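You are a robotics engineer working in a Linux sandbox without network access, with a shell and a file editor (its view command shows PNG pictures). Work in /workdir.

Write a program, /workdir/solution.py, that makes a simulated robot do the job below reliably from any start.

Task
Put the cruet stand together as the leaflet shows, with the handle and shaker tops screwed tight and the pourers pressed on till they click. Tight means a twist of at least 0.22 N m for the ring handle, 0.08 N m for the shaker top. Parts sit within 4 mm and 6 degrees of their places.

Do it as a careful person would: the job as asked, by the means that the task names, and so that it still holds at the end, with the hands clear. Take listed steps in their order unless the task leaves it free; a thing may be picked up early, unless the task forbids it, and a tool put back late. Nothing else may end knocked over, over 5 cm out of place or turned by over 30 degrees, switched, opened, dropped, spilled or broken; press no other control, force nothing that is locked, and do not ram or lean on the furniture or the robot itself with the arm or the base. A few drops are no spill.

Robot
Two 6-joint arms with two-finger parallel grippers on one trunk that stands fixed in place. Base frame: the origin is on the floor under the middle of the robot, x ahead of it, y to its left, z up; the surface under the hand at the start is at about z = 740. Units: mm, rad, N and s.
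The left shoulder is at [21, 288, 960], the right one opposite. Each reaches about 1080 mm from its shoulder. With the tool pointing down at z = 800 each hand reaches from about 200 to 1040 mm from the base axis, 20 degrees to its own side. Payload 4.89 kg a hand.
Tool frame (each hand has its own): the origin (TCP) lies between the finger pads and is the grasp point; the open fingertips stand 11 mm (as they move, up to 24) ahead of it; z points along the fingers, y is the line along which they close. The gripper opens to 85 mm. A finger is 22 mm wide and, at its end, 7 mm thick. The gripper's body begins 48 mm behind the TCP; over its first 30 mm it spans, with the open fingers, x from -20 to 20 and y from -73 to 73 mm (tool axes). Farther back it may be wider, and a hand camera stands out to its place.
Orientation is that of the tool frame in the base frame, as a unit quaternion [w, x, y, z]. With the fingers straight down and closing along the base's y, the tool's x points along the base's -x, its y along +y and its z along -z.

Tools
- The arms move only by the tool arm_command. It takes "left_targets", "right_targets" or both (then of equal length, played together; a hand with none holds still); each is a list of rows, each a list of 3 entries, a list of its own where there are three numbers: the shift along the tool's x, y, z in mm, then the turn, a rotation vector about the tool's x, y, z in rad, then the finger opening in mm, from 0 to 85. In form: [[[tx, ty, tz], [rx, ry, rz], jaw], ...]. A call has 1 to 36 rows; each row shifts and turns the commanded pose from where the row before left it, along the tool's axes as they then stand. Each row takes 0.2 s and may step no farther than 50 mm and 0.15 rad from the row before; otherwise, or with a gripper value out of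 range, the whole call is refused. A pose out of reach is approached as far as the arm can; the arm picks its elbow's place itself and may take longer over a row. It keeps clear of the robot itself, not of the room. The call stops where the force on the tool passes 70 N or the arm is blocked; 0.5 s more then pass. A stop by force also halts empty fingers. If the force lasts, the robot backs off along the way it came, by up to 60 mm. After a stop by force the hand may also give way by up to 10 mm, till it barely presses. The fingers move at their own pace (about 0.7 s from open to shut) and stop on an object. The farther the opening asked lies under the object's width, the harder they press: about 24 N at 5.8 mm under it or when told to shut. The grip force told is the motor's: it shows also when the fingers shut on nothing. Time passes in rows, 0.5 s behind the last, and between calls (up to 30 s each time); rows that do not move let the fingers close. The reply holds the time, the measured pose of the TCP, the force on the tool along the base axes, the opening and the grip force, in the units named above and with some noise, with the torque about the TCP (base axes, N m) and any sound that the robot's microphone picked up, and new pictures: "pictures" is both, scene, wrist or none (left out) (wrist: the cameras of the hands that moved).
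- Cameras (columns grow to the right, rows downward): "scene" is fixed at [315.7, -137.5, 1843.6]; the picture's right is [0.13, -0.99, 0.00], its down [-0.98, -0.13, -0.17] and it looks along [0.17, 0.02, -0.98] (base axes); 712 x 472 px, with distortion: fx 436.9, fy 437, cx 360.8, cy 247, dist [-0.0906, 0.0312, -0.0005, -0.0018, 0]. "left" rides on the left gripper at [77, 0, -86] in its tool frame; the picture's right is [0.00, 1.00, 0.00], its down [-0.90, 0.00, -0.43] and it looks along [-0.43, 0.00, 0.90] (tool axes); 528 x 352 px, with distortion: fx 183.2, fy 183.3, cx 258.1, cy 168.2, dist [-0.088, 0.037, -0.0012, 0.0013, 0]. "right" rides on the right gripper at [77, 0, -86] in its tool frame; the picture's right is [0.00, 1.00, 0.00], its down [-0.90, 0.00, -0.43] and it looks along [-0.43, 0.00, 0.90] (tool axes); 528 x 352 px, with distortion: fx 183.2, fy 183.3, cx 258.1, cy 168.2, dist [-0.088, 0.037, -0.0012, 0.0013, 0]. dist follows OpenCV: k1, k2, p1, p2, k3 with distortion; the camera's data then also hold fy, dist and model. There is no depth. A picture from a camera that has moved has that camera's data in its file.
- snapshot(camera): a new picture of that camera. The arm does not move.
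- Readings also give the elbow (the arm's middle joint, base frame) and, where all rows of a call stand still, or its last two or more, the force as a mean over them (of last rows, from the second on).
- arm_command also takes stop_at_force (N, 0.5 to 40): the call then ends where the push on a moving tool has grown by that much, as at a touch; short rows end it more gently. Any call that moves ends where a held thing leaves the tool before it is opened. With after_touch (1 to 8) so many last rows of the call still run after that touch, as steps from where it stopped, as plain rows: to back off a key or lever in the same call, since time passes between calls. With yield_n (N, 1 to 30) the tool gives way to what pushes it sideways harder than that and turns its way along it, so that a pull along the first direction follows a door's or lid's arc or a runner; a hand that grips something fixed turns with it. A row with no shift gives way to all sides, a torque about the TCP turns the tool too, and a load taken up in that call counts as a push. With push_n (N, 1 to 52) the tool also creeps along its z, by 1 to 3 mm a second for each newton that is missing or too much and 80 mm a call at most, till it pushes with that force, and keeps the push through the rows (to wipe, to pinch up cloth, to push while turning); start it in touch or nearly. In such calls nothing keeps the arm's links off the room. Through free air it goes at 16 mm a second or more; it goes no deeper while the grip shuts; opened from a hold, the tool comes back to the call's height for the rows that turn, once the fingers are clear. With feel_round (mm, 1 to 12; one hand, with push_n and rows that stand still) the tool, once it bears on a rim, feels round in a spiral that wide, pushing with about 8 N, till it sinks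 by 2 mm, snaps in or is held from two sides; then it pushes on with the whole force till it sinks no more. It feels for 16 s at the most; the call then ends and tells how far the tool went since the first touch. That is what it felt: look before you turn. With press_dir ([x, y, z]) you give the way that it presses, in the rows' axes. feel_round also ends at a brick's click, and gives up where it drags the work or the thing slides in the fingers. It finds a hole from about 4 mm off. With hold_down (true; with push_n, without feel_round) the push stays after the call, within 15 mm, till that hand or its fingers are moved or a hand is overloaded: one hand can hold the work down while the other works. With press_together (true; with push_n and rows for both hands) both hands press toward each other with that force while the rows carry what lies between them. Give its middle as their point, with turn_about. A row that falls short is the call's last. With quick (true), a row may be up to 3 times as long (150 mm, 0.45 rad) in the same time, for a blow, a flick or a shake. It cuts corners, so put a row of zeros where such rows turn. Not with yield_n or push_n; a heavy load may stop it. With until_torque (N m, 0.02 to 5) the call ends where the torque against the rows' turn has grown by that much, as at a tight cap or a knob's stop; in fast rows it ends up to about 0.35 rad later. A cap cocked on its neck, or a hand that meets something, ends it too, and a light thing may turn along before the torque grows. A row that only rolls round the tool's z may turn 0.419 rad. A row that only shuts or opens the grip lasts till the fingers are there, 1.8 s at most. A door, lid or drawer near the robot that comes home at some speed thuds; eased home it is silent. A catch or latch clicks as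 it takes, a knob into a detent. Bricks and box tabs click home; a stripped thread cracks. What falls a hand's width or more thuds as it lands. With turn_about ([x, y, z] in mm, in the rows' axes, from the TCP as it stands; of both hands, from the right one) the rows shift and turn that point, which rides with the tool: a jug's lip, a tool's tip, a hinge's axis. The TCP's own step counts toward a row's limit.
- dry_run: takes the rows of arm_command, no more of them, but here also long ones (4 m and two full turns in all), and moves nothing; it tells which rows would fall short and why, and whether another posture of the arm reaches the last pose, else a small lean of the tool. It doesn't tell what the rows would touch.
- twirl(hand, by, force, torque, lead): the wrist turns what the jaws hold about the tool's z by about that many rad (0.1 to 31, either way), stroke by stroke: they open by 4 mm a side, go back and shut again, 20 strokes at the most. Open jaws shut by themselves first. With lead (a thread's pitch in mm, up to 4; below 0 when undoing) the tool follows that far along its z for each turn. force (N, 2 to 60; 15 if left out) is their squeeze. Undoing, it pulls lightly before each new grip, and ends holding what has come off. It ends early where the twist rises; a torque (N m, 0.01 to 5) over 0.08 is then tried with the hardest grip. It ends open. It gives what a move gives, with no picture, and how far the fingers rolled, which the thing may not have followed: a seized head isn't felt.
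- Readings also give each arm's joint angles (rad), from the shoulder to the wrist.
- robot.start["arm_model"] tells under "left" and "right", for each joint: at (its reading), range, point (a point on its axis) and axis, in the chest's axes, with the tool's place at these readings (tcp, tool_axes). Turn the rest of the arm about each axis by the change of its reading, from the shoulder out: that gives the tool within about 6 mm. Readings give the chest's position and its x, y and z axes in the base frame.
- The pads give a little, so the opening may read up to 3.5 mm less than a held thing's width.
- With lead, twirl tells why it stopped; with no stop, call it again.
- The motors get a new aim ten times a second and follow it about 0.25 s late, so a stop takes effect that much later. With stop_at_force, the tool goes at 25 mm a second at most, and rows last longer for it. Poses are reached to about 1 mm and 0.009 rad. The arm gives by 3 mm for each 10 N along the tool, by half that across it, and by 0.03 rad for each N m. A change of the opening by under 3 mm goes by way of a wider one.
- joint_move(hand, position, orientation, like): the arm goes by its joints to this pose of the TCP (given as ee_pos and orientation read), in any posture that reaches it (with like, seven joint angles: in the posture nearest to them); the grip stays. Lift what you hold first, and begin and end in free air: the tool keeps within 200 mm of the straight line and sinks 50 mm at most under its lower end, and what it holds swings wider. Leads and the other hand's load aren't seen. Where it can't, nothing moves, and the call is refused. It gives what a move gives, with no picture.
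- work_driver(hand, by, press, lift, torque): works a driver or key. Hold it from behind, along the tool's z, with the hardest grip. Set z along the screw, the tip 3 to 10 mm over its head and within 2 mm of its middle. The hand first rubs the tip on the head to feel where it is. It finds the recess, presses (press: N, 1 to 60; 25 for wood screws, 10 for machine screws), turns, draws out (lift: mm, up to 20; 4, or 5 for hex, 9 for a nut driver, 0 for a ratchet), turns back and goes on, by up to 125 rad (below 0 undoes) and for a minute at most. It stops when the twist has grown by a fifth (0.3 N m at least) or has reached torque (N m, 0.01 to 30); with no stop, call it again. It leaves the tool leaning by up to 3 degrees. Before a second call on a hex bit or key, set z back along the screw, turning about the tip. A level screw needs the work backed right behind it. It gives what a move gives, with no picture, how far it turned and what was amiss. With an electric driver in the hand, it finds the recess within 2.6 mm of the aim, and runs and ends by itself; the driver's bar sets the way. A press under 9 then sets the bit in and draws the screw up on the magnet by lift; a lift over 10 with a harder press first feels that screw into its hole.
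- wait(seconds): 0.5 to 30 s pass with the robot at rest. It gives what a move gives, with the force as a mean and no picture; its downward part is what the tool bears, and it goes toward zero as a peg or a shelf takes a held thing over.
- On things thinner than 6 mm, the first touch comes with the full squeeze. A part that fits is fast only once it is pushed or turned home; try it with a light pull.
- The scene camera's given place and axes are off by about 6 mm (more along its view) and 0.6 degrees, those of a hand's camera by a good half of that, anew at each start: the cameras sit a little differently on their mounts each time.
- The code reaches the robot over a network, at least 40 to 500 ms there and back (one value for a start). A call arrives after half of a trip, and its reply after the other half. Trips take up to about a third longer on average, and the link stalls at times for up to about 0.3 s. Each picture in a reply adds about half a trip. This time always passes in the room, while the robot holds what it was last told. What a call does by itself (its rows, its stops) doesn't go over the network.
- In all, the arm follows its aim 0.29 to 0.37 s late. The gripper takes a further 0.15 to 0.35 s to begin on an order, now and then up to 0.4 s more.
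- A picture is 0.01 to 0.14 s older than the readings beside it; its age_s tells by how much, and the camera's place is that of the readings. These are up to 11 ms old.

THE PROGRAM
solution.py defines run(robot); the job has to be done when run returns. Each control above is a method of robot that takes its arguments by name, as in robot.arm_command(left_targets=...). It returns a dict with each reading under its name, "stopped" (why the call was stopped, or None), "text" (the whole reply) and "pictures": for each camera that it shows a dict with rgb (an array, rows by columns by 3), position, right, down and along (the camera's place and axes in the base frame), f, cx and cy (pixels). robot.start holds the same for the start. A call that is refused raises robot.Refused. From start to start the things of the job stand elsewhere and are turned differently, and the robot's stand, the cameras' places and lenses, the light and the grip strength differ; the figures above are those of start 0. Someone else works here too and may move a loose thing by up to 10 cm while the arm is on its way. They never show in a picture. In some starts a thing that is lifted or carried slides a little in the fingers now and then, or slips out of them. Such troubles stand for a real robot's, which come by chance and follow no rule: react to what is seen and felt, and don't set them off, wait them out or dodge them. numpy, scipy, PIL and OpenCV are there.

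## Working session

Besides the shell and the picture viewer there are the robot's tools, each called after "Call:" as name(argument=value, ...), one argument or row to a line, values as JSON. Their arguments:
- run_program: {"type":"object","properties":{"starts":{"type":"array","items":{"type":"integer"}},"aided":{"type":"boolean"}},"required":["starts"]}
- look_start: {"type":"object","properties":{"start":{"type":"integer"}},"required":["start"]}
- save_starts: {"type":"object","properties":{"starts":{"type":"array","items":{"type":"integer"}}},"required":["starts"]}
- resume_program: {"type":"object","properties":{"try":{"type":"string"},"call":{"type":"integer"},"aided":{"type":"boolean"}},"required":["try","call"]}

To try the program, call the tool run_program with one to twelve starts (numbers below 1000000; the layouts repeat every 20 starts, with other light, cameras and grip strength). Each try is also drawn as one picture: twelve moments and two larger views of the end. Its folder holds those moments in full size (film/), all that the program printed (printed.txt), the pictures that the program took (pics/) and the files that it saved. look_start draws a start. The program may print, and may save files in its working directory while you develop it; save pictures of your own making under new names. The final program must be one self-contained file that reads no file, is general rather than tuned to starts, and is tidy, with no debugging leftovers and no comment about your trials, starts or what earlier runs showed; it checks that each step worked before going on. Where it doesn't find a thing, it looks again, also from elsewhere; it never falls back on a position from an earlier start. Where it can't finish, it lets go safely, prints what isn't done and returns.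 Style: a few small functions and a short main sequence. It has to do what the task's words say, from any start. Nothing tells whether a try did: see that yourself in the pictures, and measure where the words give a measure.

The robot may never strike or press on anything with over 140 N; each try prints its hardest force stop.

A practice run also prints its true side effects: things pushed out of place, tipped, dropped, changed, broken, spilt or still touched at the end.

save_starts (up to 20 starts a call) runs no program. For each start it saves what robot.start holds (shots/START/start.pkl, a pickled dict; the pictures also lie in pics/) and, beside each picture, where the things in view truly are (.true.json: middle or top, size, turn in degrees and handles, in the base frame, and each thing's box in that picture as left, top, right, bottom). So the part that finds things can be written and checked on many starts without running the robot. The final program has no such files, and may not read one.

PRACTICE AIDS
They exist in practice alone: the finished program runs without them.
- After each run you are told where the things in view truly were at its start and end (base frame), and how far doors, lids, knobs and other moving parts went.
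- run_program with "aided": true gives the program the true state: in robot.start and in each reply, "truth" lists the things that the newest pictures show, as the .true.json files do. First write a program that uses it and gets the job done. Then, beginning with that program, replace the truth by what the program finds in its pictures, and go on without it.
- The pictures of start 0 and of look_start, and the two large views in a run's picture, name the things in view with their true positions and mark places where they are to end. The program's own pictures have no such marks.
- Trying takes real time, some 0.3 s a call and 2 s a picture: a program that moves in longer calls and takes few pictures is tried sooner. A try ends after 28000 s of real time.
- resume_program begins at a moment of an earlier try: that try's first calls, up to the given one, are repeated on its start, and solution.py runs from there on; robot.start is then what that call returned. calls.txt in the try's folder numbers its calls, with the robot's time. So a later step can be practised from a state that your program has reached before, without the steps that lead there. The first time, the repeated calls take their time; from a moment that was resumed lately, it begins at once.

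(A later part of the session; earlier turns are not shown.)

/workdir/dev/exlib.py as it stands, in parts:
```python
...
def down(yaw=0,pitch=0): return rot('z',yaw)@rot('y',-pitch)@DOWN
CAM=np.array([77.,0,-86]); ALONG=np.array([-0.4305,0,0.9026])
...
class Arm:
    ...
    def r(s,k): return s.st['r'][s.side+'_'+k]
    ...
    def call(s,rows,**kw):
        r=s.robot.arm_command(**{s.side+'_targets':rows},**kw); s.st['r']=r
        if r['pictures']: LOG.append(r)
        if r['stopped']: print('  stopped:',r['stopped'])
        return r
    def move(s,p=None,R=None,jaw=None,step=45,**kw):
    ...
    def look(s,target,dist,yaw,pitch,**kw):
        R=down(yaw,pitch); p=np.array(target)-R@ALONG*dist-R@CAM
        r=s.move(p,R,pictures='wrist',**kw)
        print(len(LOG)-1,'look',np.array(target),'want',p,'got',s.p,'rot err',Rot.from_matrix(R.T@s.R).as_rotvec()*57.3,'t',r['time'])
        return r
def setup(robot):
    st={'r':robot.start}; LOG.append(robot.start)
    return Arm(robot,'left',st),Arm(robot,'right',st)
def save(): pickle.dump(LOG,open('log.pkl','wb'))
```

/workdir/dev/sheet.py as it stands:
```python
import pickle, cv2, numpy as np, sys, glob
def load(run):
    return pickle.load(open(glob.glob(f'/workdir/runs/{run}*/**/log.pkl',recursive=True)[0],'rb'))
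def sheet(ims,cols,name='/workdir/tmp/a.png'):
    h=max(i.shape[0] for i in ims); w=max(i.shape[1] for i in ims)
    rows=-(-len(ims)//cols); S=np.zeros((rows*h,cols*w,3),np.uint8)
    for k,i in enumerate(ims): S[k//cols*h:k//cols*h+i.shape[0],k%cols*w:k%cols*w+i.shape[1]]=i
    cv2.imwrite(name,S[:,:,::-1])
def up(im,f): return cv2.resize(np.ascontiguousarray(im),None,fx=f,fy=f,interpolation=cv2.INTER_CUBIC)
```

View /workdir/tmp/a.png

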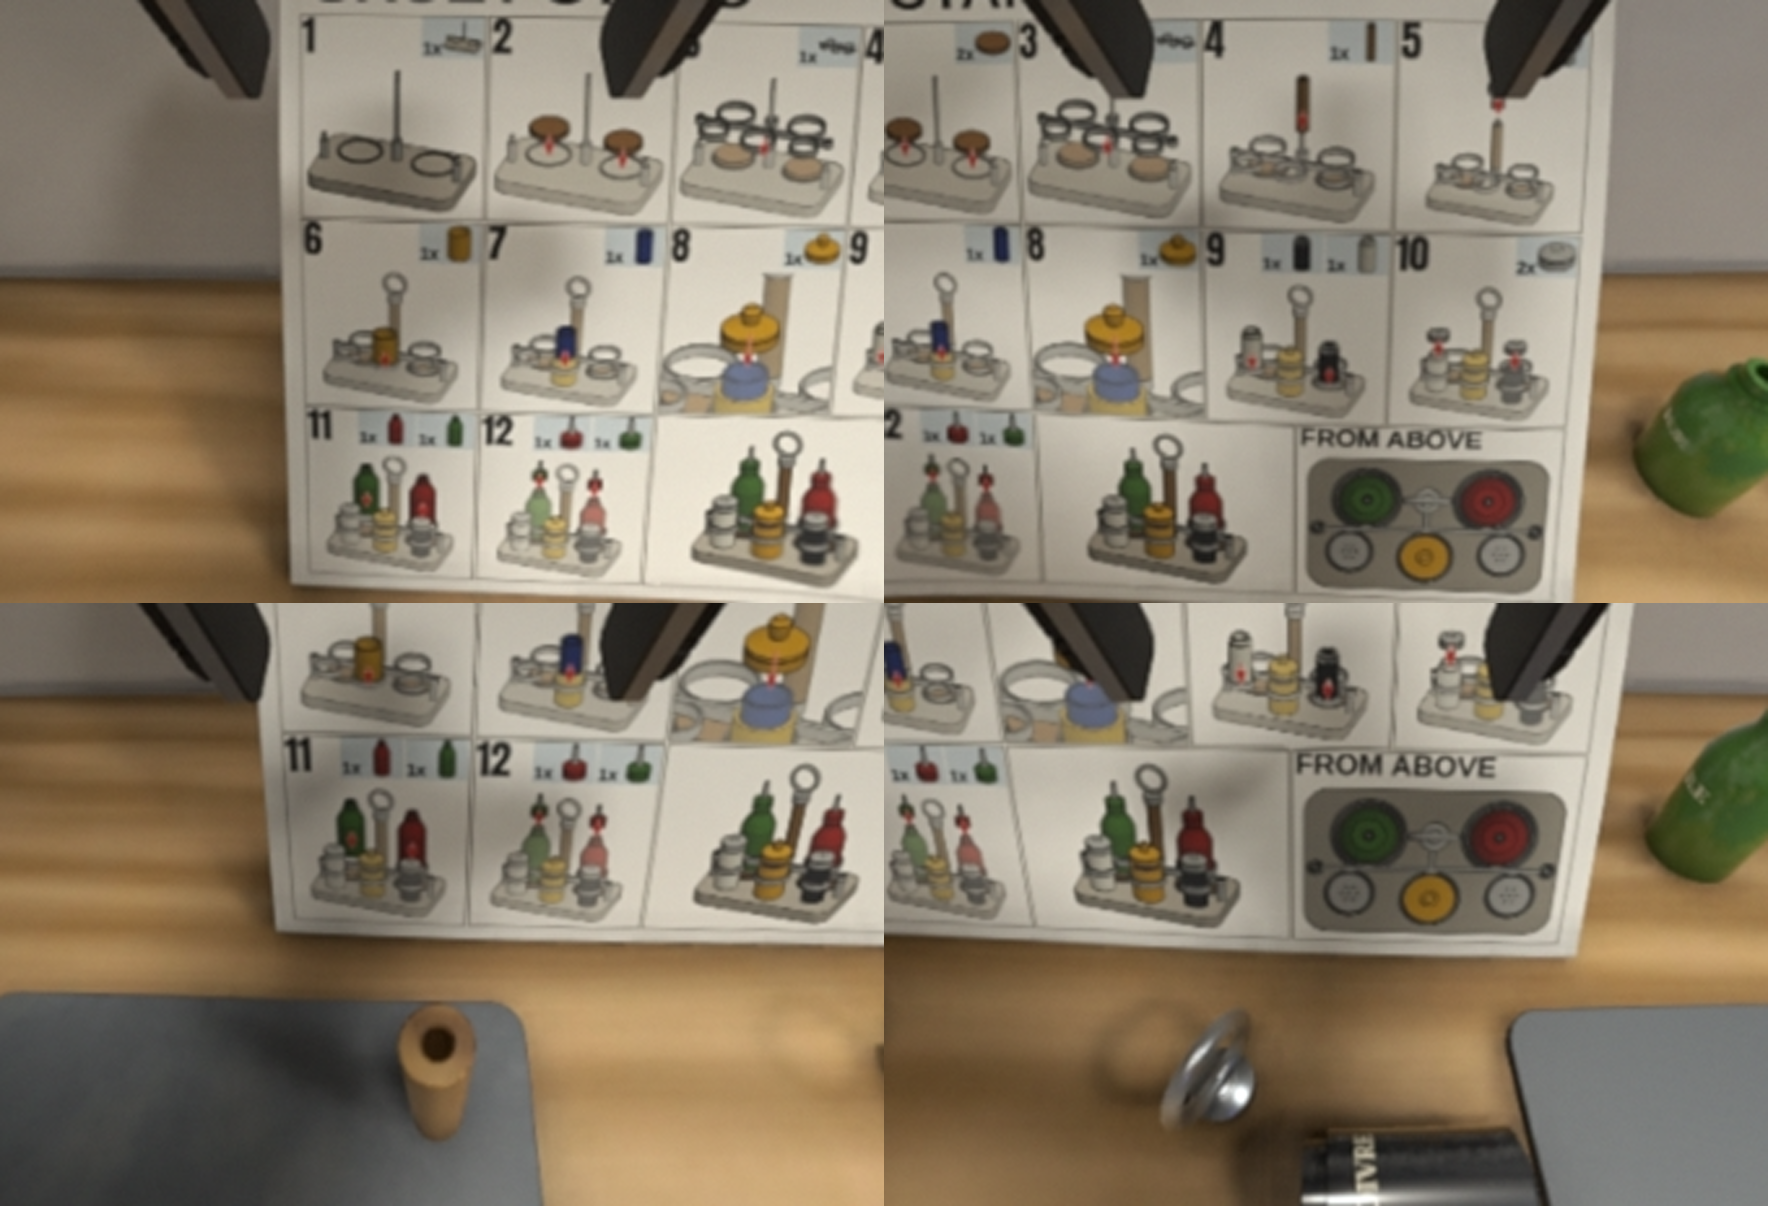

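View /workdir/tmp/b.png

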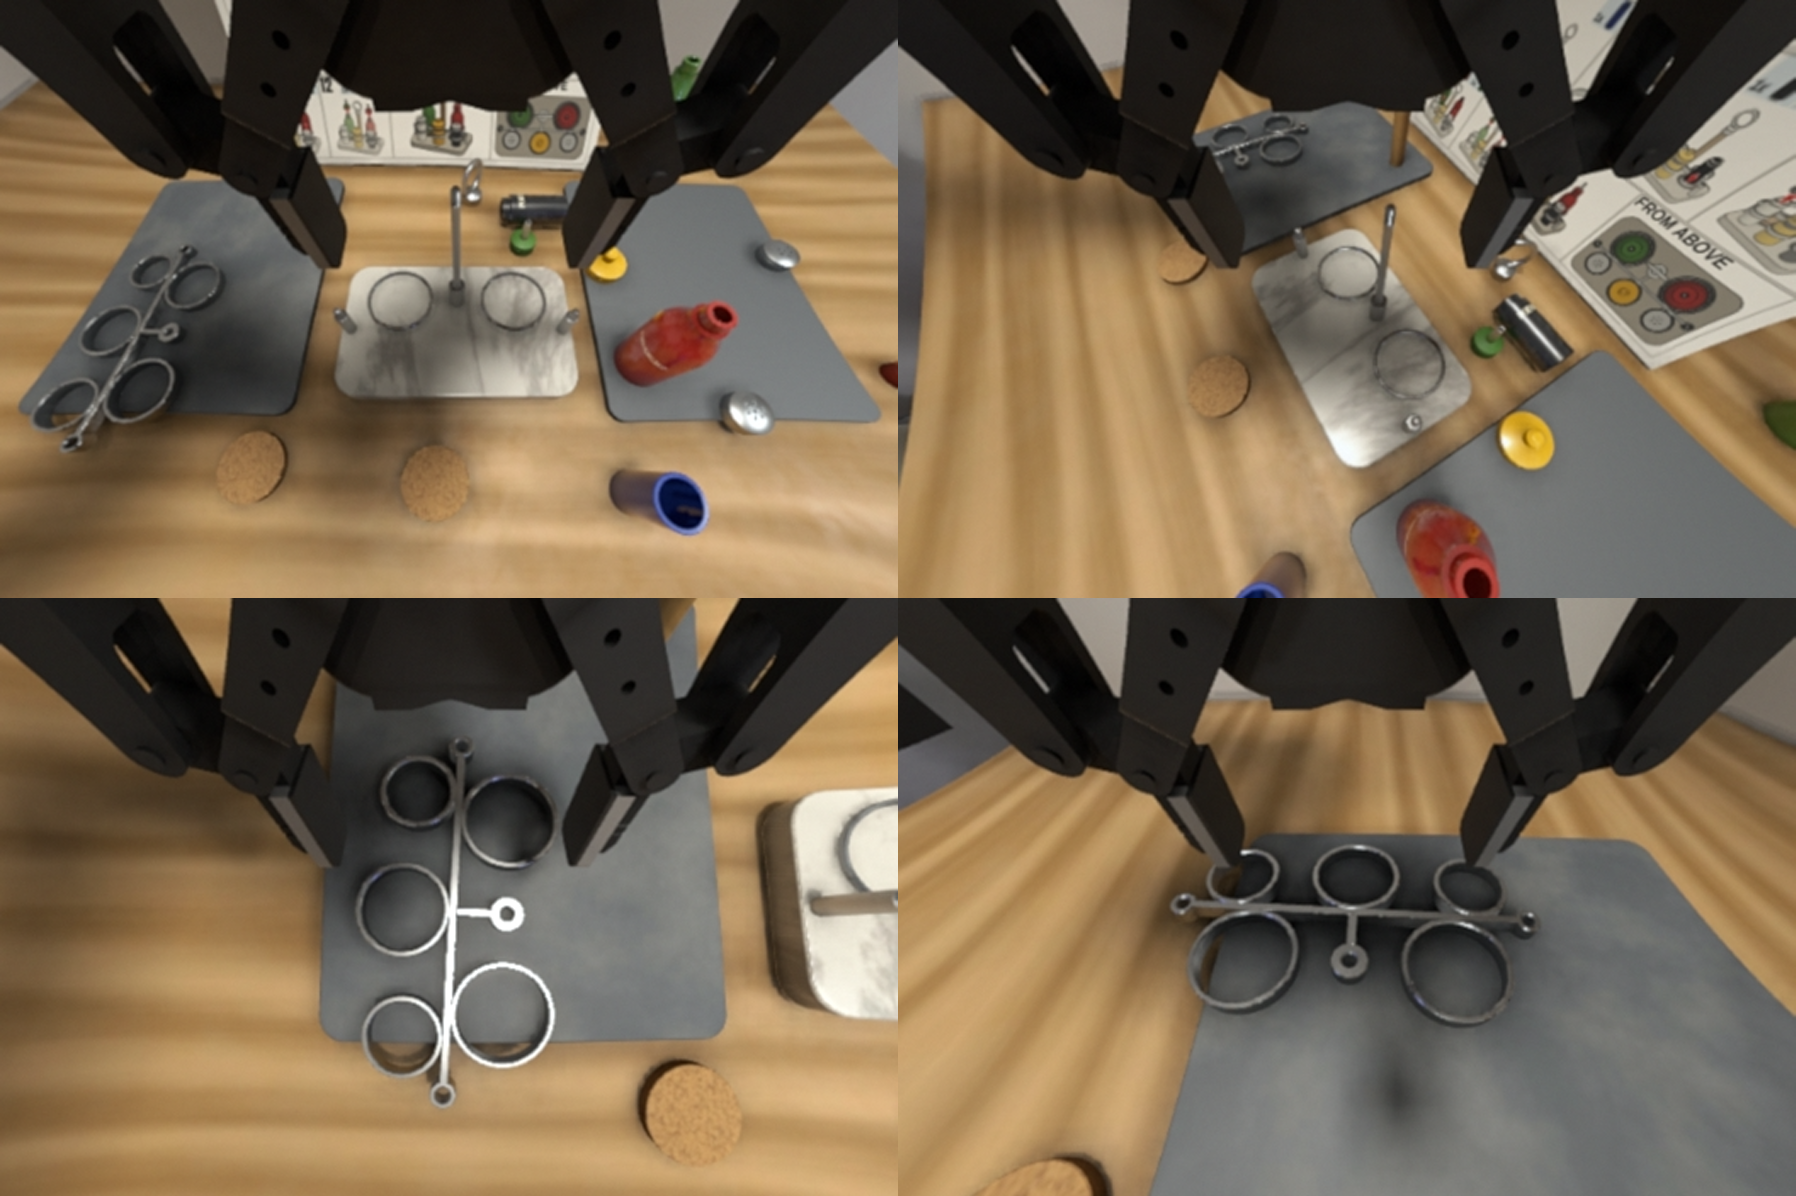

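```bash
cd /workdir; cat > dev/ex2.py <<'E'
def run(robot):
    L,A=setup(robot)
    t0=time.time()
    def visit(H,name,P,views,top=1020):
        print(name)
        for dist,yaw,pitch in views:
            R=down(yaw,pitch); p=np.array(P)-R@ALONG*dist-R@CAM
            H.move([*H.p[:2],top]); H.move([*p[:2],top],R)
            H.look(P,dist,yaw,pitch)
        H.move([*H.p[:2],top]); H.move(None,down())
    try:
        A.move([450,-450,1100])
        visit(L,'coaster',[492,157,745],[(130,0,0),(150,0,35)])
        visit(L,'stem',[771,168,795],[(170,0,45),(200,0,0)])
        visit(L,'gal',[603,288,754],[(150,-90,0),(150,0,30),(160,-90,30)])
        visit(L,'base',[609,-6,800],[(240,0,45),(230,-90,45),(250,-90,-20)])
        visit(L,'post',[609,88,775],[(140,-90,35)])
        visit(L,'rodtop',[640,-6,880],[(150,0,50)])
        visit(L,'handle',[780,-23,775],[(150,-90,30),(150,0,-20),(160,-122,40)])
        L.move([450,450,1100])
        visit(A,'pot',[430,-390,770],[(150,0,40),(150,0,-20),(150,90,20)])
        visit(A,'liner',[473,-143,775],[(160,0,40),(160,0,-20)])
        visit(A,'rpour',[566,-408,765],[(140,0,35),(140,0,-20),(140,90,35)])
        visit(A,'top',[531,-249,757],[(135,0,35),(135,0,-20)])
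        visit(A,'red',[577,-169,810],[(190,90,50),(190,90,-15)])
        visit(A,'lid',[679,-156,765],[(140,90,35),(140,90,-15)])
        visit(A,'salt',[848,-380,780],[(160,0,42),(160,0,-15)])
        visit(A,'green',[891,-266,800],[(190,0,45),(190,0,-15)])
        visit(A,'pepper',[748,-89,757],[(150,0,-10),(150,90,25)])
        visit(A,'base',[609,-6,780],[(260,0,0),(260,90,0),(260,-60,0)])
        # small moves
        for d in ([1,0,0],[0,1,0],[0,0,1],[0,0,0],[-3,0,0],[0.3,0,0],[0,0,0],[20,0,0],[-20,0,0],[20,0,0],[-20,0,0]):
            p=A.p;R=A.R; A.call([[d,[0,0,0],85]]); print(d,R.T@(A.p-p),Rot.from_matrix(R.T@A.R).as_rotvec()*57.3)
        for i in range(4):
            A.move([600,-200,1000],down()); print(A.p,A.r('orientation'))
    finally:
        save(); print('real',time.time()-t0)
E
cat dev/exlib.py dev/ex2.py > solution.py
```

```text
(no output)
```

Call:
run_program(
  starts=[0],
)

```text
start 0: the program ran to its end; ended at 304 s after 165 calls; force stops 1, the hardest at 70 N; side effects: none; picture: runs/003_start0/film.png
truly, at the start (base frame, mm): marble cruet base middle [609.0, -6.0, 816.0], turned -90.0 degrees; ring gallery middle [603.0, 288.0, 754.0], turned 177.0 degrees; wooden stem middle [771.0, 168.0, 791.0], turned -90.0 degrees; cork coaster middle [483.0, 10.0, 744.0], turned 8.0 degrees; green oil cruet middle [891.0, -266.0, 791.0], turned -26.0 degrees; cork coaster middle [492.0, 157.0, 744.0], turned 7.0 degrees; red vinegar cruet middle [577.0, -169.0, 800.0], turned -162.0 degrees; white salt shaker middle [848.0, -380.0, 775.0], turned -67.0 degrees; black pepper shaker middle [748.0, -89.0, 757.0], turned -179.0 degrees; yellow mustard pot middle [430.0, -390.0, 767.0], turned -39.0 degrees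; blue pot liner middle [473.0, -143.0, 772.0], turned -89.0 degrees; yellow pot lid middle [679.0, -156.0, 763.0], turned -118.0 degrees; ring handle middle [780.0, -23.0, 768.0], turned 148.0 degrees; green pourer middle [710.0, -76.0, 760.0], turned -115.0 degrees; red pourer middle [566.0, -408.0, 760.0], turned 43.0 degrees; shaker top middle [531.0, -249.0, 756.0], turned -18.0 degrees
truly, at the end (base frame, mm): marble cruet base middle [609.0, -6.0, 816.0], turned -90.0 degrees; ring gallery middle [603.0, 288.0, 754.0], turned 177.0 degrees; wooden stem middle [771.0, 168.0, 791.0], turned -90.0 degrees; cork coaster middle [483.0, 10.0, 744.0], turned 8.0 degrees; green oil cruet middle [891.0, -266.0, 791.0], turned -26.0 degrees; cork coaster middle [492.0, 157.0, 744.0], turned 7.0 degrees; red vinegar cruet middle [577.0, -168.0, 800.0], turned -160.0 degrees; white salt shaker middle [848.0, -380.0, 775.0], turned -67.0 degrees; black pepper shaker middle [748.0, -89.0, 757.0], turned -179.0 degrees; yellow mustard pot middle [430.0, -390.0, 767.0], turned -39.0 degrees; blue pot liner middle [473.0, -143.0, 772.0], turned -89.0 degrees; yellow pot lid middle [679.0, -156.0, 763.0], turned -118.0 degrees; ring handle middle [780.0, -23.0, 768.0], turned 148.0 degrees; green pourer middle [710.0, -76.0, 760.0], turned -115.0 degrees; red pourer middle [566.0, -408.0, 760.0], turned 43.0 degrees; shaker top middle [531.0, -249.0, 756.0], turned -18.0 degrees
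pped: stopped in row 6 (right hand): the force on the tool passed its limit at 70 N (the readings are from after the stop); the commanded pose is now the measured one
25 look [ 531 -249  757] want [ 561.01 -249.    784.23] got [ 565.9 -248.7  804.6] rot err [-2.59 -1.11 -1.16] t 184.9
red
26 look [ 577 -169  810] want [ 577.   -237.57  861.28] got [ 575.2 -237.4  860.6] rot err [-0.25 -0.2  -0.15] t 193.9
27 look [ 577 -169  810] want [ 577.   -151.5   893.82] got [ 577.9 -151.4  894.1] rot err [-0.08 -0.13 -0.01] t 200.2
lid
28 look [ 679 -156  765] want [ 679.   -165.45  807.66] got [ 679.7 -164.2  806.5] rot err [-0.03  0.    0.18] t 211.3
29 look [ 679 -156  765] want [ 679.   -129.39  799.66] got [ 679.2 -129.   799.8] rot err [0.08 0.03 0.01] t 217.8
salt
30 look [ 848 -380  780] want [ 814.95 -380.    828.84] got [ 813.8 -379.8  829.8] rot err [ 0.19 -0.09  0.17] t 229.3
31 look [ 848 -380  780] want [ 870.96 -380.    834.32] got [ 870.9 -380.1  834.2] rot err [ 0.34 -0.07  0.04] t 235.5
green
32 look [ 891 -266  800] want [ 827.16 -266.    857.06] got [ 825.3 -266.   856.9] rot err [-0.04 -0.18 -0.11] t 243.2
33 look [ 891 -266  800] want [ 908.5  -266.    883.82] got [ 895.4 -267.3  985.5] rot err [ 0.   -8.12  0.  ] t 248.4
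pepper
34 look [748 -89 757] want [768.81 -89.   803.48] got [768.2 -88.  805.3] rot err [ 0.27 -0.02 -0.44] t 254.9
35 look [748 -89 757] want [748.   -98.61 807.01] got [747.1 -98.4 807.3] rot err [-0.17 -0.4   0.37] t 262.5
base
36 look [609  -6 780] want [574.07  -6.   928.68] got [573.5  -5.2 928.7] rot err [-0.23  0.23 -0.34] t 271.4
37 look [609  -6 780] want [609.   -40.93 928.68] got [609.9 -41.3 930. ] rot err [-0.24  0.08 -0.08] t 277.2
38 look [609  -6 780] want [591.53  24.25 928.68] got [591.1  24.4 929.5] rot err [-0.11 -0.2  -0.1 ] t 284.3
[1, 0, 0] [ 0.9 -0.1 -0.1] [-0.    0.    0.23]
[0, 1, 0] [0.3 0.9 0.1] [0. 0. 0.]
[0, 0, 1] [-0.1  0.  -0. ] [0. 0. 0.]
[0, 0, 0] [0. 0. 0.] [0. 0. 0.]
[-3, 0, 0] [-3.1   0.61  0.79] [0. 0. 0.]
[0.3, 0, 0] [0. 0. 0.] [0. 0. 0.]
[0, 0, 0] [0.  0.1 0. ] [0. 0. 0.]
[20, 0, 0] [20.2  -0.84 -0.62] [0. 0. 0.]
[-20, 0, 0] [-19.8   -0.36  -0.18] [ 0.    0.11 -0.11]
[20, 0, 0] [19.9   0.8   0.52] [-0.   -0.11  0.11]
[-20, 0, 0] [-20.1   -0.46   0.32] [ 0.    0.11 -0.11]
[ 599.1 -199.7 1000.2] [0.004, 0.0, 1.0, 0.0]
[ 600.6 -199.1 1000.4] [-0.001, 0.0, 1.0, -0.002]
[ 600.5 -200.6  999. ] [-0.002, 0.0, 1.0, 0.003]
[ 599.4 -200.6 1000.2] [0.003, 0.0, 1.0, -0.001]
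real 176.14395785331726
```

```bash
cd /workdir; grep -n -B1 -A1 -i "stop" runs/003_start0/printed.txt | head; grep look runs/003_start0/printed.txt | cut -c1-130 | head -26
```

```text
35-24 look [ 531 -249  757] want [ 525.9 -249.   797.2] got [ 524.7 -247.   797.2] rot err [-0.14  0.34 -0.07] t 178.7
36:  stopped: stopped in row 6 (right hand): the force on the tool passed its limit at 70 N (the readings are from after the stop); the commanded pose is now the measured one
37-25 look [ 531 -249  757] want [ 561.01 -249.    784.23] got [ 565.9 -248.7  804.6] rot err [-2.59 -1.11 -1.16] t 184.9
1 look [492 157 745] want [513.04 157.   776.34] got [512.4 156.7 775.9] rot err [0.   0.11 0.  ] t 5.5
2 look [492 157 745] want [473.85 157.   792.58] got [473.8 157.5 793.5] rot err [-0.03  0.2  -0.11] t 11.2
3 look [771 168 795] want [726.01 168.   845.39] got [726.3 166.7 843.6] rot err [ 0.04 -0.18  0.11] t 19.3
4 look [771 168 795] want [761.9  168.   889.52] got [761.1 167.7 889.2] rot err [-0.11  0.   -0.23] t 24.1
5 look [603 288 754] want [603.   275.57 803.39] got [603.7 275.8 804.1] rot err [ 0.49  0.32 -0.32] t 32.3
6 look [603 288 754] want [589.07 288.   802.99] got [589.3 287.6 803.2] rot err [-0.02  0.09  0.36] t 39.0
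7 look [603 288 754] want [603.   310.18 808.65] got [603.8 310.1 809.5] rot err [ 0.1  -0.1   0.06] t 45.6
8 look [609  -6 800] want [498.02  -6.   873.75] got [498.3  -4.9 872. ] rot err [ 0.04 -0.13  0.11] t 55.4
9 look [609  -6 800] want [609.    95.55 870.42] got [610.2  95.3 870.2] rot err [-0.27 -0.08 -0.24] t 61.7
10 look [609  -6 800] want [609.   -24.99 941.7 ] got [608.3 -25.7 941.8] rot err [ 0.2   0.03 -0.21] t 66.9
11 look [609  88 775] want [609.    97.45 817.66] got [608.2  97.  818.3] rot err [0.26 0.18 0.  ] t 77.0
12 look [640  -6 880] want [610.15  -6.   921.27] got [610.9  -6.3 921.6] rot err [ 0.1  -0.05 -0.05] t 86.3
13 look [780 -23 775] want [780.    -9.07 823.99] got [779.7  -7.  824.4] rot err [-0.02 -0.18 -0.08] t 95.7
14 look [780 -23 775] want [808.57 -23.   817.16] got [798.7 -17.6 958.7] rot err [  1.98 -10.69  24.06] t 101.2
15 look [780 -23 775] want [796.6    3.57 824.97] got [795.4   2.9 826. ] rot err [-0.01 -0.17  0.18] t 107.6
16 look [ 430 -390  770] want [ 407.77 -390.    815.82] got [ 407.5 -389.5  977.1] rot err [0.29 0.01 0.14] t 120.9
17 look [ 430 -390  770] want [ 458.57 -390.    812.16] got [ 459.2 -390.5  812.7] rot err [-0.04 -0.08  0.23] t 126.2
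18 look [ 430 -390  770] want [ 430.   -395.22  820.66] got [ 428.6 -395.7  822.1] rot err [-0.38 -0.11  0.15] t 133.0
19 look [ 473 -143  775] want [ 441.67 -143.    824.97] got [ 441.8 -142.2  825.7] rot err [-0.18  0.23  0.19] t 142.5
20 look [ 473 -143  775] want [ 500.61 -143.    827.12] got [ 499.6 -143.6  826.1] rot err [-0.02  0.15  0.11] t 148.4
21 look [ 566 -408  765] want [ 556.55 -408.    807.66] got [ 556.2 -408.2  807.6] rot err [-0.03 -0.02 -0.11] t 156.6
22 look [ 566 -408  765] want [ 595.53 -408.    797.21] got [ 594.6 -407.7  797. ] rot err [-0.02  0.15  0.11] t 162.3
23 look [ 566 -408  765] want [ 566.   -417.45  807.66] got [ 565.4 -417.8  806.5] rot err [-0.64 -0.15 -0.14] t 169.2
24 look [ 531 -249  757] want [ 525.9 -249.   797.2] got [ 524.7 -247.   797.2] rot err [-0.14  0.34 -0.07] t 178.7
25 look [ 531 -249  757] want [ 561.01 -249.    784.23] got [ 565.9 -248.7  804.6] rot err [-2.59 -1.11 -1.16] t 184.9
26 look [ 577 -169  810] want [ 577.   -237.57  861.28] got [ 575.2 -237.4  860.6] rot err [-0.25 -0.2  -0.15] t 193.9
```

```bash
cd /workdir; cat > dev/cal0.py <<'E'
import sys; sys.path.insert(0,'/workdir/dev')
from sheet import *
from scipy.spatial.transform import Rotation as Rot
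from scipy.optimize import least_squares
np.set_printoptions(precision=3, suppress=True, linewidth=200)
def views(L,side):
    V=[]
    for i,r in enumerate(L):
        if side in r['pictures']:
            c=r['pictures'][side]
            A=np.array([c['right'],c['down'],c['along']]).T; u,_,vt=np.linalg.svd(A); A=u@vt
            V.append(dict(i=i,rgb=c['rgb'],A=A,c=np.array(c['position']),K=np.array([[c['f'],0,c['cx']],[0,c['fy'],c['cy']],[0,0,1]]),d=np.array(c['dist'],float)))
    return V
def norm(v,uv): return cv2.undistortPointsIter(uv.reshape(-1,1,2).astype(float),v['K'],v['d'],None,None,(3,30,1e-9)).reshape(-1,2)
def calib(V,full=False):
    med=np.max([v['rgb'].max(2) for v in V],0); mask=cv2.erode((med>90).astype(np.uint8),np.ones((11,11)))
    sift=cv2.SIFT_create(contrastThreshold=0.015,enable_precise_upscale=True)
    for v in V:
        kp,de=sift.detectAndCompute(cv2.cvtColor(v['rgb'],7),mask); v['uv']=np.array([k.pt for k in kp]); v['de']=de; v['sz']=np.array([k.size for k in kp])
    M=[]
    for a in range(len(V)):
        for b in range(a):
            if np.linalg.norm(V[a]['c']-V[b]['c'])>450: continue
            for m,n in cv2.BFMatcher().knnMatch(V[a]['de'],V[b]['de'],k=2):
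                if m.distance<0.7*n.distance and V[a]['sz'][m.queryIdx]<8: M.append([a,b,*V[a]['uv'][m.queryIdx],*V[b]['uv'][m.trainIdx]])
    M=np.array(M); a=M[:,0].astype(int); b=M[:,1].astype(int)
    As=np.array([v['A'] for v in V]); cs=np.array([v['c'] for v in V])
    def res(x,ret=False):
        v=dict(V[0]); v['K']=v['K'].copy(); v['d']=v['d'].copy()
        if full: v['K'][0,0]+=x[6]; v['K'][1,1]+=x[6]; v['K'][0,2]+=x[7]; v['K'][1,2]+=x[8]; v['d'][0]+=x[9]/100; v['d'][1]+=x[10]/100
        dR=Rot.from_rotvec(x[3:6]/57.3).as_matrix(); A=As@dR; c=cs+As@x[:3]
        ra=np.einsum('nij,nj->ni',A[a],np.c_[norm(v,M[:,2:4]),np.ones(len(M))]); rb=np.einsum('nij,nj->ni',A[b],np.c_[norm(v,M[:,4:6]),np.ones(len(M))])
        ra/=np.linalg.norm(ra,axis=1)[:,None]; rb/=np.linalg.norm(rb,axis=1)[:,None]
        t=c[b]-c[a]; na=np.cross(t,ra); nb=np.cross(t,rb)
        e=(na*rb).sum(1)/np.sqrt((na**2).sum(1)+(nb**2).sum(1))*183
        if ret:
            n=np.cross(ra,rb); s=(nb*n).sum(1)/(n*n).sum(1)
            return e,c[a]+ra*s[:,None],np.linalg.norm(n,axis=1)
        return e
    x=np.zeros(11 if full else 6)
    for s in (2,.7,.3): x=least_squares(res,x,loss='cauchy',f_scale=s).x
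    e,P,ang=res(x,True); ok=abs(e)<1.5
    z=P[ok&(ang>.25),2]; h=np.histogram(z,np.arange(730,775,1))
    print(len(M),ok.sum(),'x',x,'med',np.median(abs(e[ok])),'before',np.median(abs(res(x*0)[ok]))); print(dict((int(k),int(n)) for n,k in zip(*h) if n>8))
    return x
if __name__=='__main__':
    L=load('003')
    for side in ('left','right'):
        V=views(L,side)+(views(load('002'),side)[1:] if side=='left' else [])
        calib(V); calib(V,True)
E
time python3 dev/cal0.py; python3 -c "
import pickle
for i in (0,1,2,3):
    s=pickle.load(open(f'shots/{i}/start.pkl','rb'))
    for c in ('left','right'): p=s['pictures'][c]; print(p['f'],p['fy'],p['cx'],p['cy'],p['dist'], p['position']-s[c+'_ee_pos'])
    print(s['arm_model']['left']['point'][0], s['arm_model']['right']['point'][0],s['arm_model']['right']['range'])
"
```

```text
12435 7966 x [-1.299  3.571  1.893 -0.13   0.075  0.073] med 0.12112374040821365 before 0.2777103460964895
{749: 12, 751: 18, 752: 19, 753: 16, 754: 28, 755: 35, 756: 29, 757: 36, 758: 32, 759: 51, 760: 27, 761: 30, 762: 64, 763: 41, 764: 45, 765: 37, 766: 50, 767: 53, 768: 43, 769: 31, 770: 40, 771: 30, 772: 45, 773: 50}
12435 7968 x [-1.416  3.105  1.856 -0.034  0.04   0.076  0.096 -0.203 -0.595 -0.009 -0.007] med 0.11843003044101885 before 0.2777103460964895
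{749: 14, 751: 17, 752: 20, 753: 13, 754: 26, 755: 43, 756: 29, 757: 34, 758: 31, 759: 53, 760: 27, 761: 25, 762: 68, 763: 40, 764: 43, 765: 42, 766: 49, 767: 44, 768: 53, 769: 31, 770: 35, 771: 29, 772: 45, 773: 57}
2071 600 x [ 0.039  3.841 -4.305  0.095  0.002 -0.165] med 0.13904788787754327 before 0.43198436379138544
{759: 17, 760: 9}
2071 600 x [-0.08   3.808 -4.349  0.159 -0.024 -0.152 -0.025 -0.175 -0.307 -0.023  0.03 ] med 0.1322812446492686 before 0.43198436379138544
{759: 14, 760: 13}
183.2 183.3 258.1 168.2 [-0.088   0.037  -0.0012  0.0013  0.    ] [-76.4  -0.7  85.6]
183.2 183.3 258.1 168.2 [-0.088   0.037  -0.0012  0.0013  0.    ] [-77.    0.3  86.1]
[60.0, 420.0, 0.0] [60.0, -420.0, 0.0] [[-2.96706, 2.96706], [-1.65806, 1.95477], [0.0, 0.0], [0.03491, 2.86234], [-1.15192, 4.76475], [-2.96706, 2.96706], [-3.05433, 3.05433]]
183.2 183.3 258.1 168.2 [-0.088   0.037  -0.0012  0.0013  0.    ] [-75.5  -0.4  85.1]
183.2 183.3 258.1 168.2 [-0.088   0.037  -0.0012  0.0013  0.    ] [-77.5   0.6  86.1]
[60.0, 420.0, 0.0] [60.0, -420.0, 0.0] [[-2.96706, 2.96706], [-1.65806, 1.95477], [0.0, 0.0], [0.03491, 2.86234], [-1.15192, 4.76475], [-2.96706, 2.96706], [-3.05433, 3.05433]]
183.2 183.3 258.1 168.2 [-0.088   0.037  -0.0012  0.0013  0.    ] [-75.7  -0.2  85.6]
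183.2 183.3 258.1 168.2 [-0.088   0.037  -0.0012  0.0013  0.    ] [-77.4   0.3  86. ]
[60.0, 420.0, 0.0] [60.0, -420.0, 0.0] [[-2.96706, 2.96706], [-1.65806, 1.95477], [0.0, 0.0], [0.03491, 2.86234], [-1.15192, 4.76475], [-2.96706, 2.96706], [-3.05433, 3.05433]]
183.2 183.3 258.1 168.2 [-0.088   0.037  -0.0012  0.0013  0.    ] [-77.7  -0.7  85.8]
183.2 183.3 258.1 168.2 [-0.088   0.037  -0.0012  0.0013  0.    ] [-76.5   0.1  86.2]
[60.0, 420.0, 0.0] [60.0, -420.0, 0.0] [[-2.96706, 2.96706], [-1.65806, 1.95477], [0.0, 0.0], [0.03491, 2.86234], [-1.15192, 4.76475], [-2.96706, 2.96706], [-3.05433, 3.05433]]
real	0m42.707s
user	1m3.340s
sys	0m3.136s
```

```bash
cd /workdir; python3 -c "
import sys; sys.path.insert(0,'dev')
from sheet import *
ims=[]
for i in (0,1,2,3,4,5):
    s=pickle.load(open(f'shots/{i}/start.pkl','rb'))
    for c in ('left','right'):
        im=s['pictures'][c]['rgb'][170:352,120:400]
        im=(255*(im/255.)**.6).astype(np.uint8)
        im=up(im,1.5); im[:,(200-120)*3//2]=[0,255,0]; im[(195-170)*3//2]=[0,255,0]
        ims.append(im)
sheet(ims,4)
"
```

```text
(no output)
```

View /workdir/tmp/a.png

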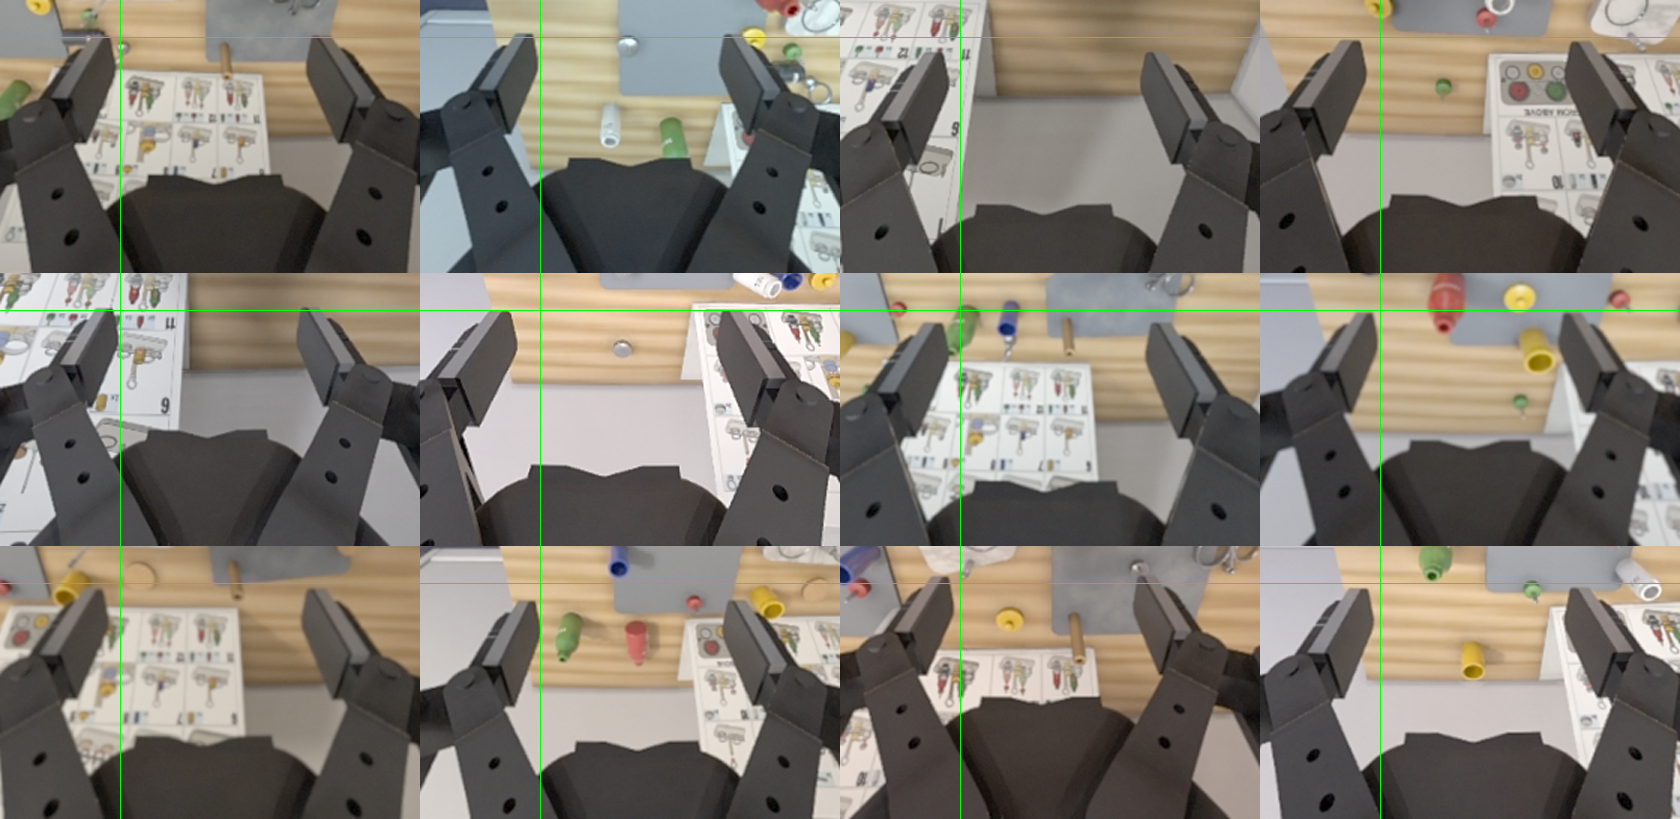

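```bash
cd /workdir; cat > dev/geo.py <<'E'
import sys; sys.path.insert(0,'/workdir/dev')
from cal0 import *
X={'left':[-1.299,3.571,1.893,-0.13,0.075,0.073],'right':[0.039,3.841,-4.305,0.095,0.002,-0.165]}
def getviews(run):
    L=load(run); W={}
    for side in X:
        for v in views(L,side):
            if v['i']==0: continue
            x=np.array(X[side]); v['c']=v['c']+v['A']@x[:3]; v['A']=v['A']@Rot.from_rotvec(x[3:]/57.3).as_matrix(); v['side']=side; W[v['i']]=v
    return W
def proj(v,P):
    Q=(P-v['c'])@v['A']; x=Q[...,0]/Q[...,2]; y=Q[...,1]/Q[...,2]; k1,k2,p1,p2,_=v['d']; r=x*x+y*y; s=1+k1*r+k2*r*r
    return np.stack([v['K'][0,0]*(x*s+2*p1*x*y+p2*(r+2*x*x))+v['K'][0,2],v['K'][1,1]*(y*s+p1*(r+2*y*y)+2*p2*x*y)+v['K'][1,2]],-1)
def rect(v,O,ex,ey,xr,yr,s,grid=10,gamma=.8):
    xs=np.arange(xr[0],xr[1],1/s); ys=np.arange(yr[1],yr[0],-1/s)
    P=np.array(O,float)+xs[None,:,None]*np.array(ex)+ys[:,None,None]*np.array(ey)
    uv=proj(v,P).astype(np.float32); im=cv2.remap(v['rgb'],uv[...,0],uv[...,1],cv2.INTER_CUBIC)
    im=(255*(im/255.)**gamma).astype(np.uint8)
    for x in range(-300,300,grid):
        for y in range(-300,300,grid):
            c=(int(round((x-xr[0])*s)),int(round((yr[1]-y)*s)))
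            cv2.circle(im,c,2 if x==0 or y==0 else 1,(255,0,255) if x%50 and y%50 else (0,255,255),-1)
    return im
def side(v,O,xr,yr,s,**k):
    d=np.array(O,float)-v['c']; d[2]=0; d/=np.linalg.norm(d)
    return rect(v,O,[d[1],-d[0],0],[0,0,1],xr,yr,s,**k)
E
python3 -c "
import sys; sys.path.insert(0,'dev')
from geo import *
W=getviews('003')
S=lambda i,O,h=110: side(W[i],O,(-32,32),(-15,h),6)
a=[S(26,[577,-168,749]),S(32,[891,-266,740]),S(30,[848,-380,740]),S(3,[771,168,749]),S(19,[473,-143,740])]
b=[S(18,[430,-390,740],70),S(21,[566,-408,740],70),S(24,[531,-249,749],70),S(28,[679,-156,749],70),S(15,[780,-23,740],70)]
cv2.imwrite('tmp/a.png',np.vstack([np.hstack(a),np.hstack(b)])[:,:,::-1])
"
```

```text
(no output)
```

View /workdir/tmp/a.png

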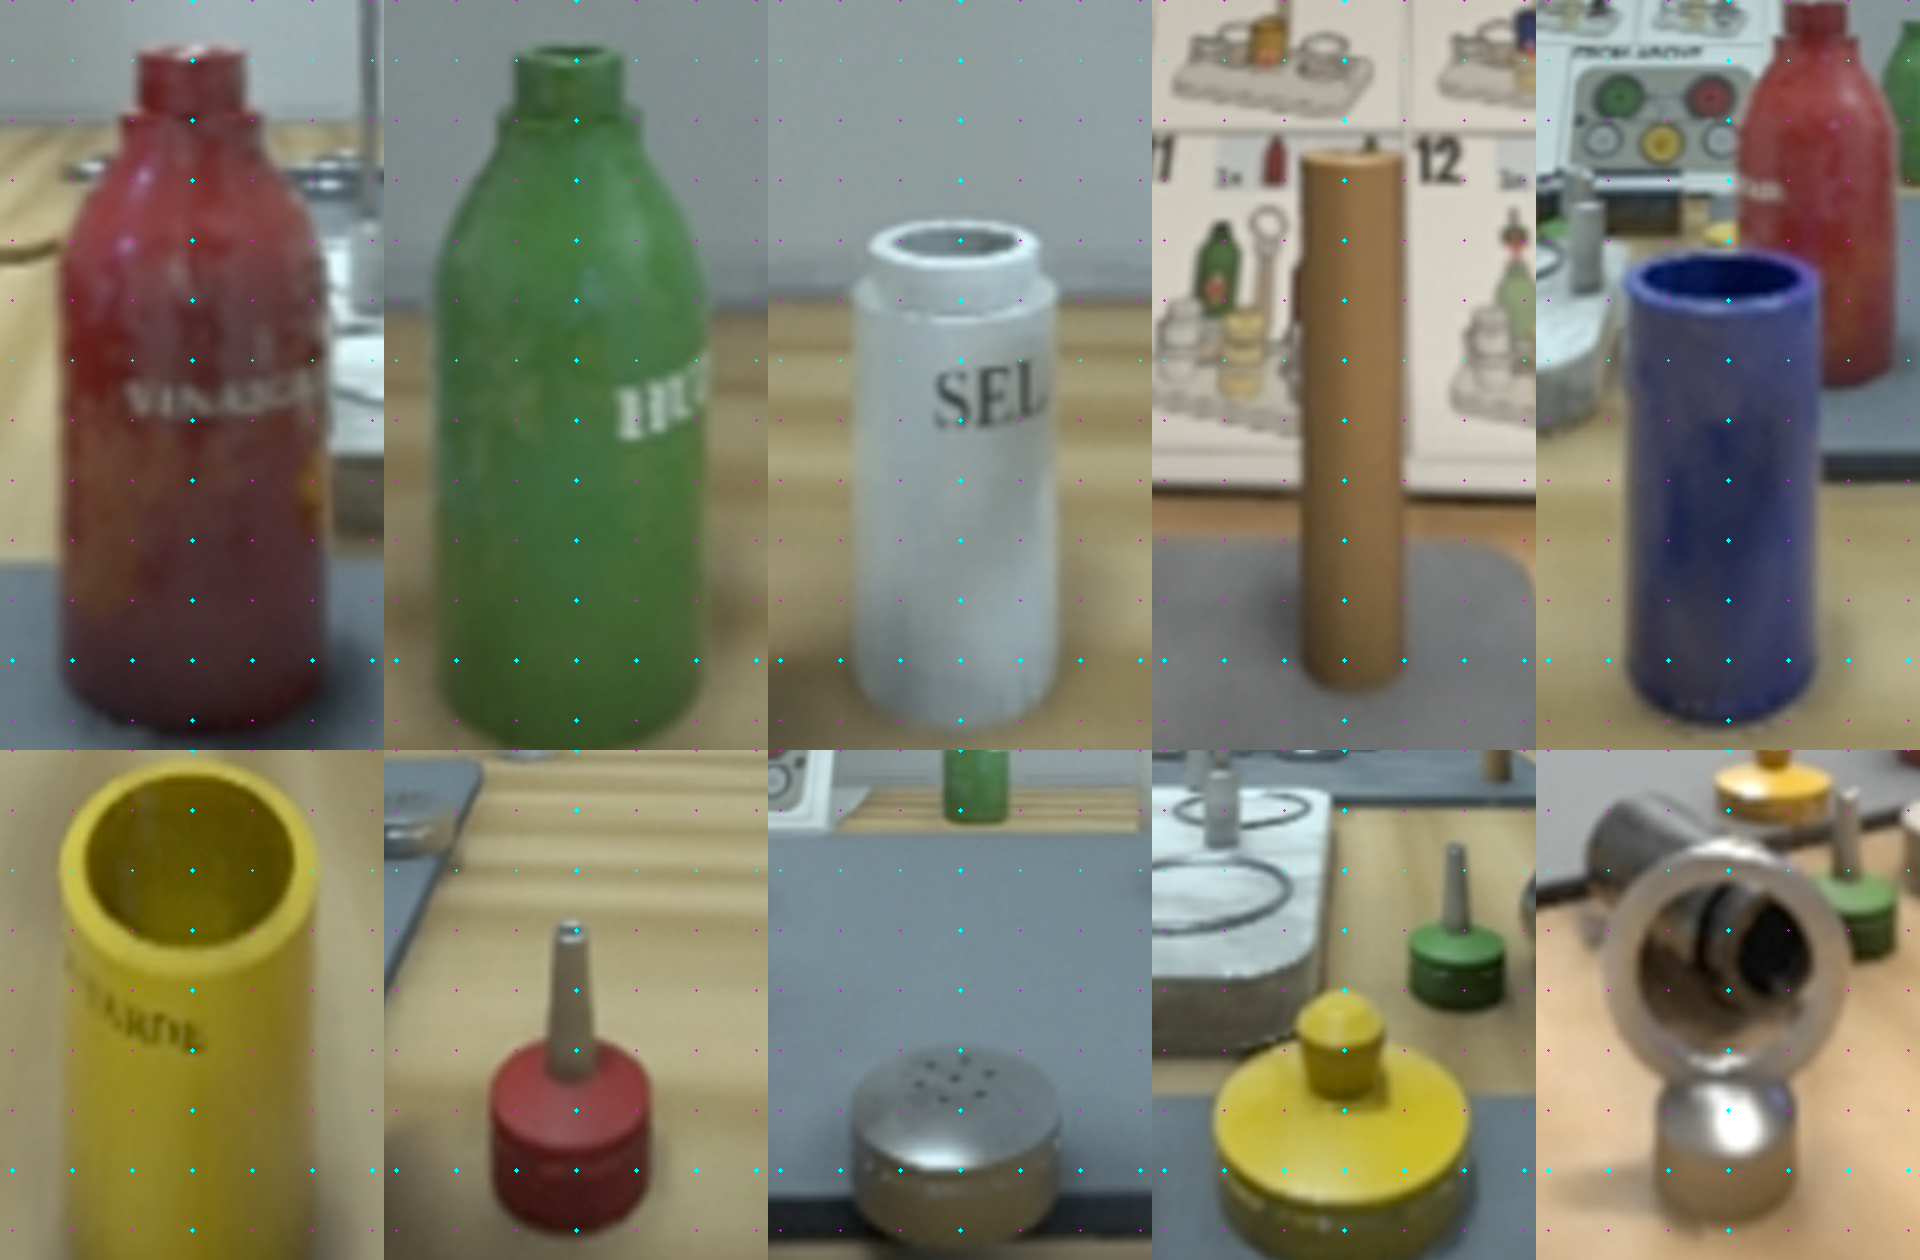

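```bash
cd /workdir; python3 -c "
import sys; sys.path.insert(0,'dev')
from geo import *
W=getviews('003'); V=getviews('002')
ex=np.array([0,-1.,0]); ey=np.array([1.,0,0])
a=rect(W[10],[609,-6,760],ex,ey,(-110,110),(-70,70),4.3)
t=np.radians(177); gx=np.array([np.cos(t),np.sin(t),0]); gy=np.array([-np.sin(t),np.cos(t),0])
b=rect(V[11],[603,288,759],gx,gy,(-110,110),(-70,70),4.3)
c=rect(W[8],[640,-6,740],ex,[0,0,1],(-30,30),(0,160),4.3)
d=side(W[11],[609,-6-93,740],(-20,20),(0,80),8.6)
e=rect(W[9],[609,88,740],[-1,0,0],[0,0,1],(-20,20),(0,80),8.6)
f=side(W[12],[640,-6,820],(-20,20),(0,80),8.6)
g=side(W[11],[609,88,740],(-20,20),(0,80),8.6)
top=np.hstack([a,b]); bot=np.hstack([x[:688] for x in (c,d,e,f,g)])
bot=np.pad(bot,((0,0),(0,top.shape[1]-bot.shape[1]),(0,0)))
cv2.imwrite('tmp/a.png',np.vstack([top,bot])[:,:,::-1])
"
```

```text
(no output)
```

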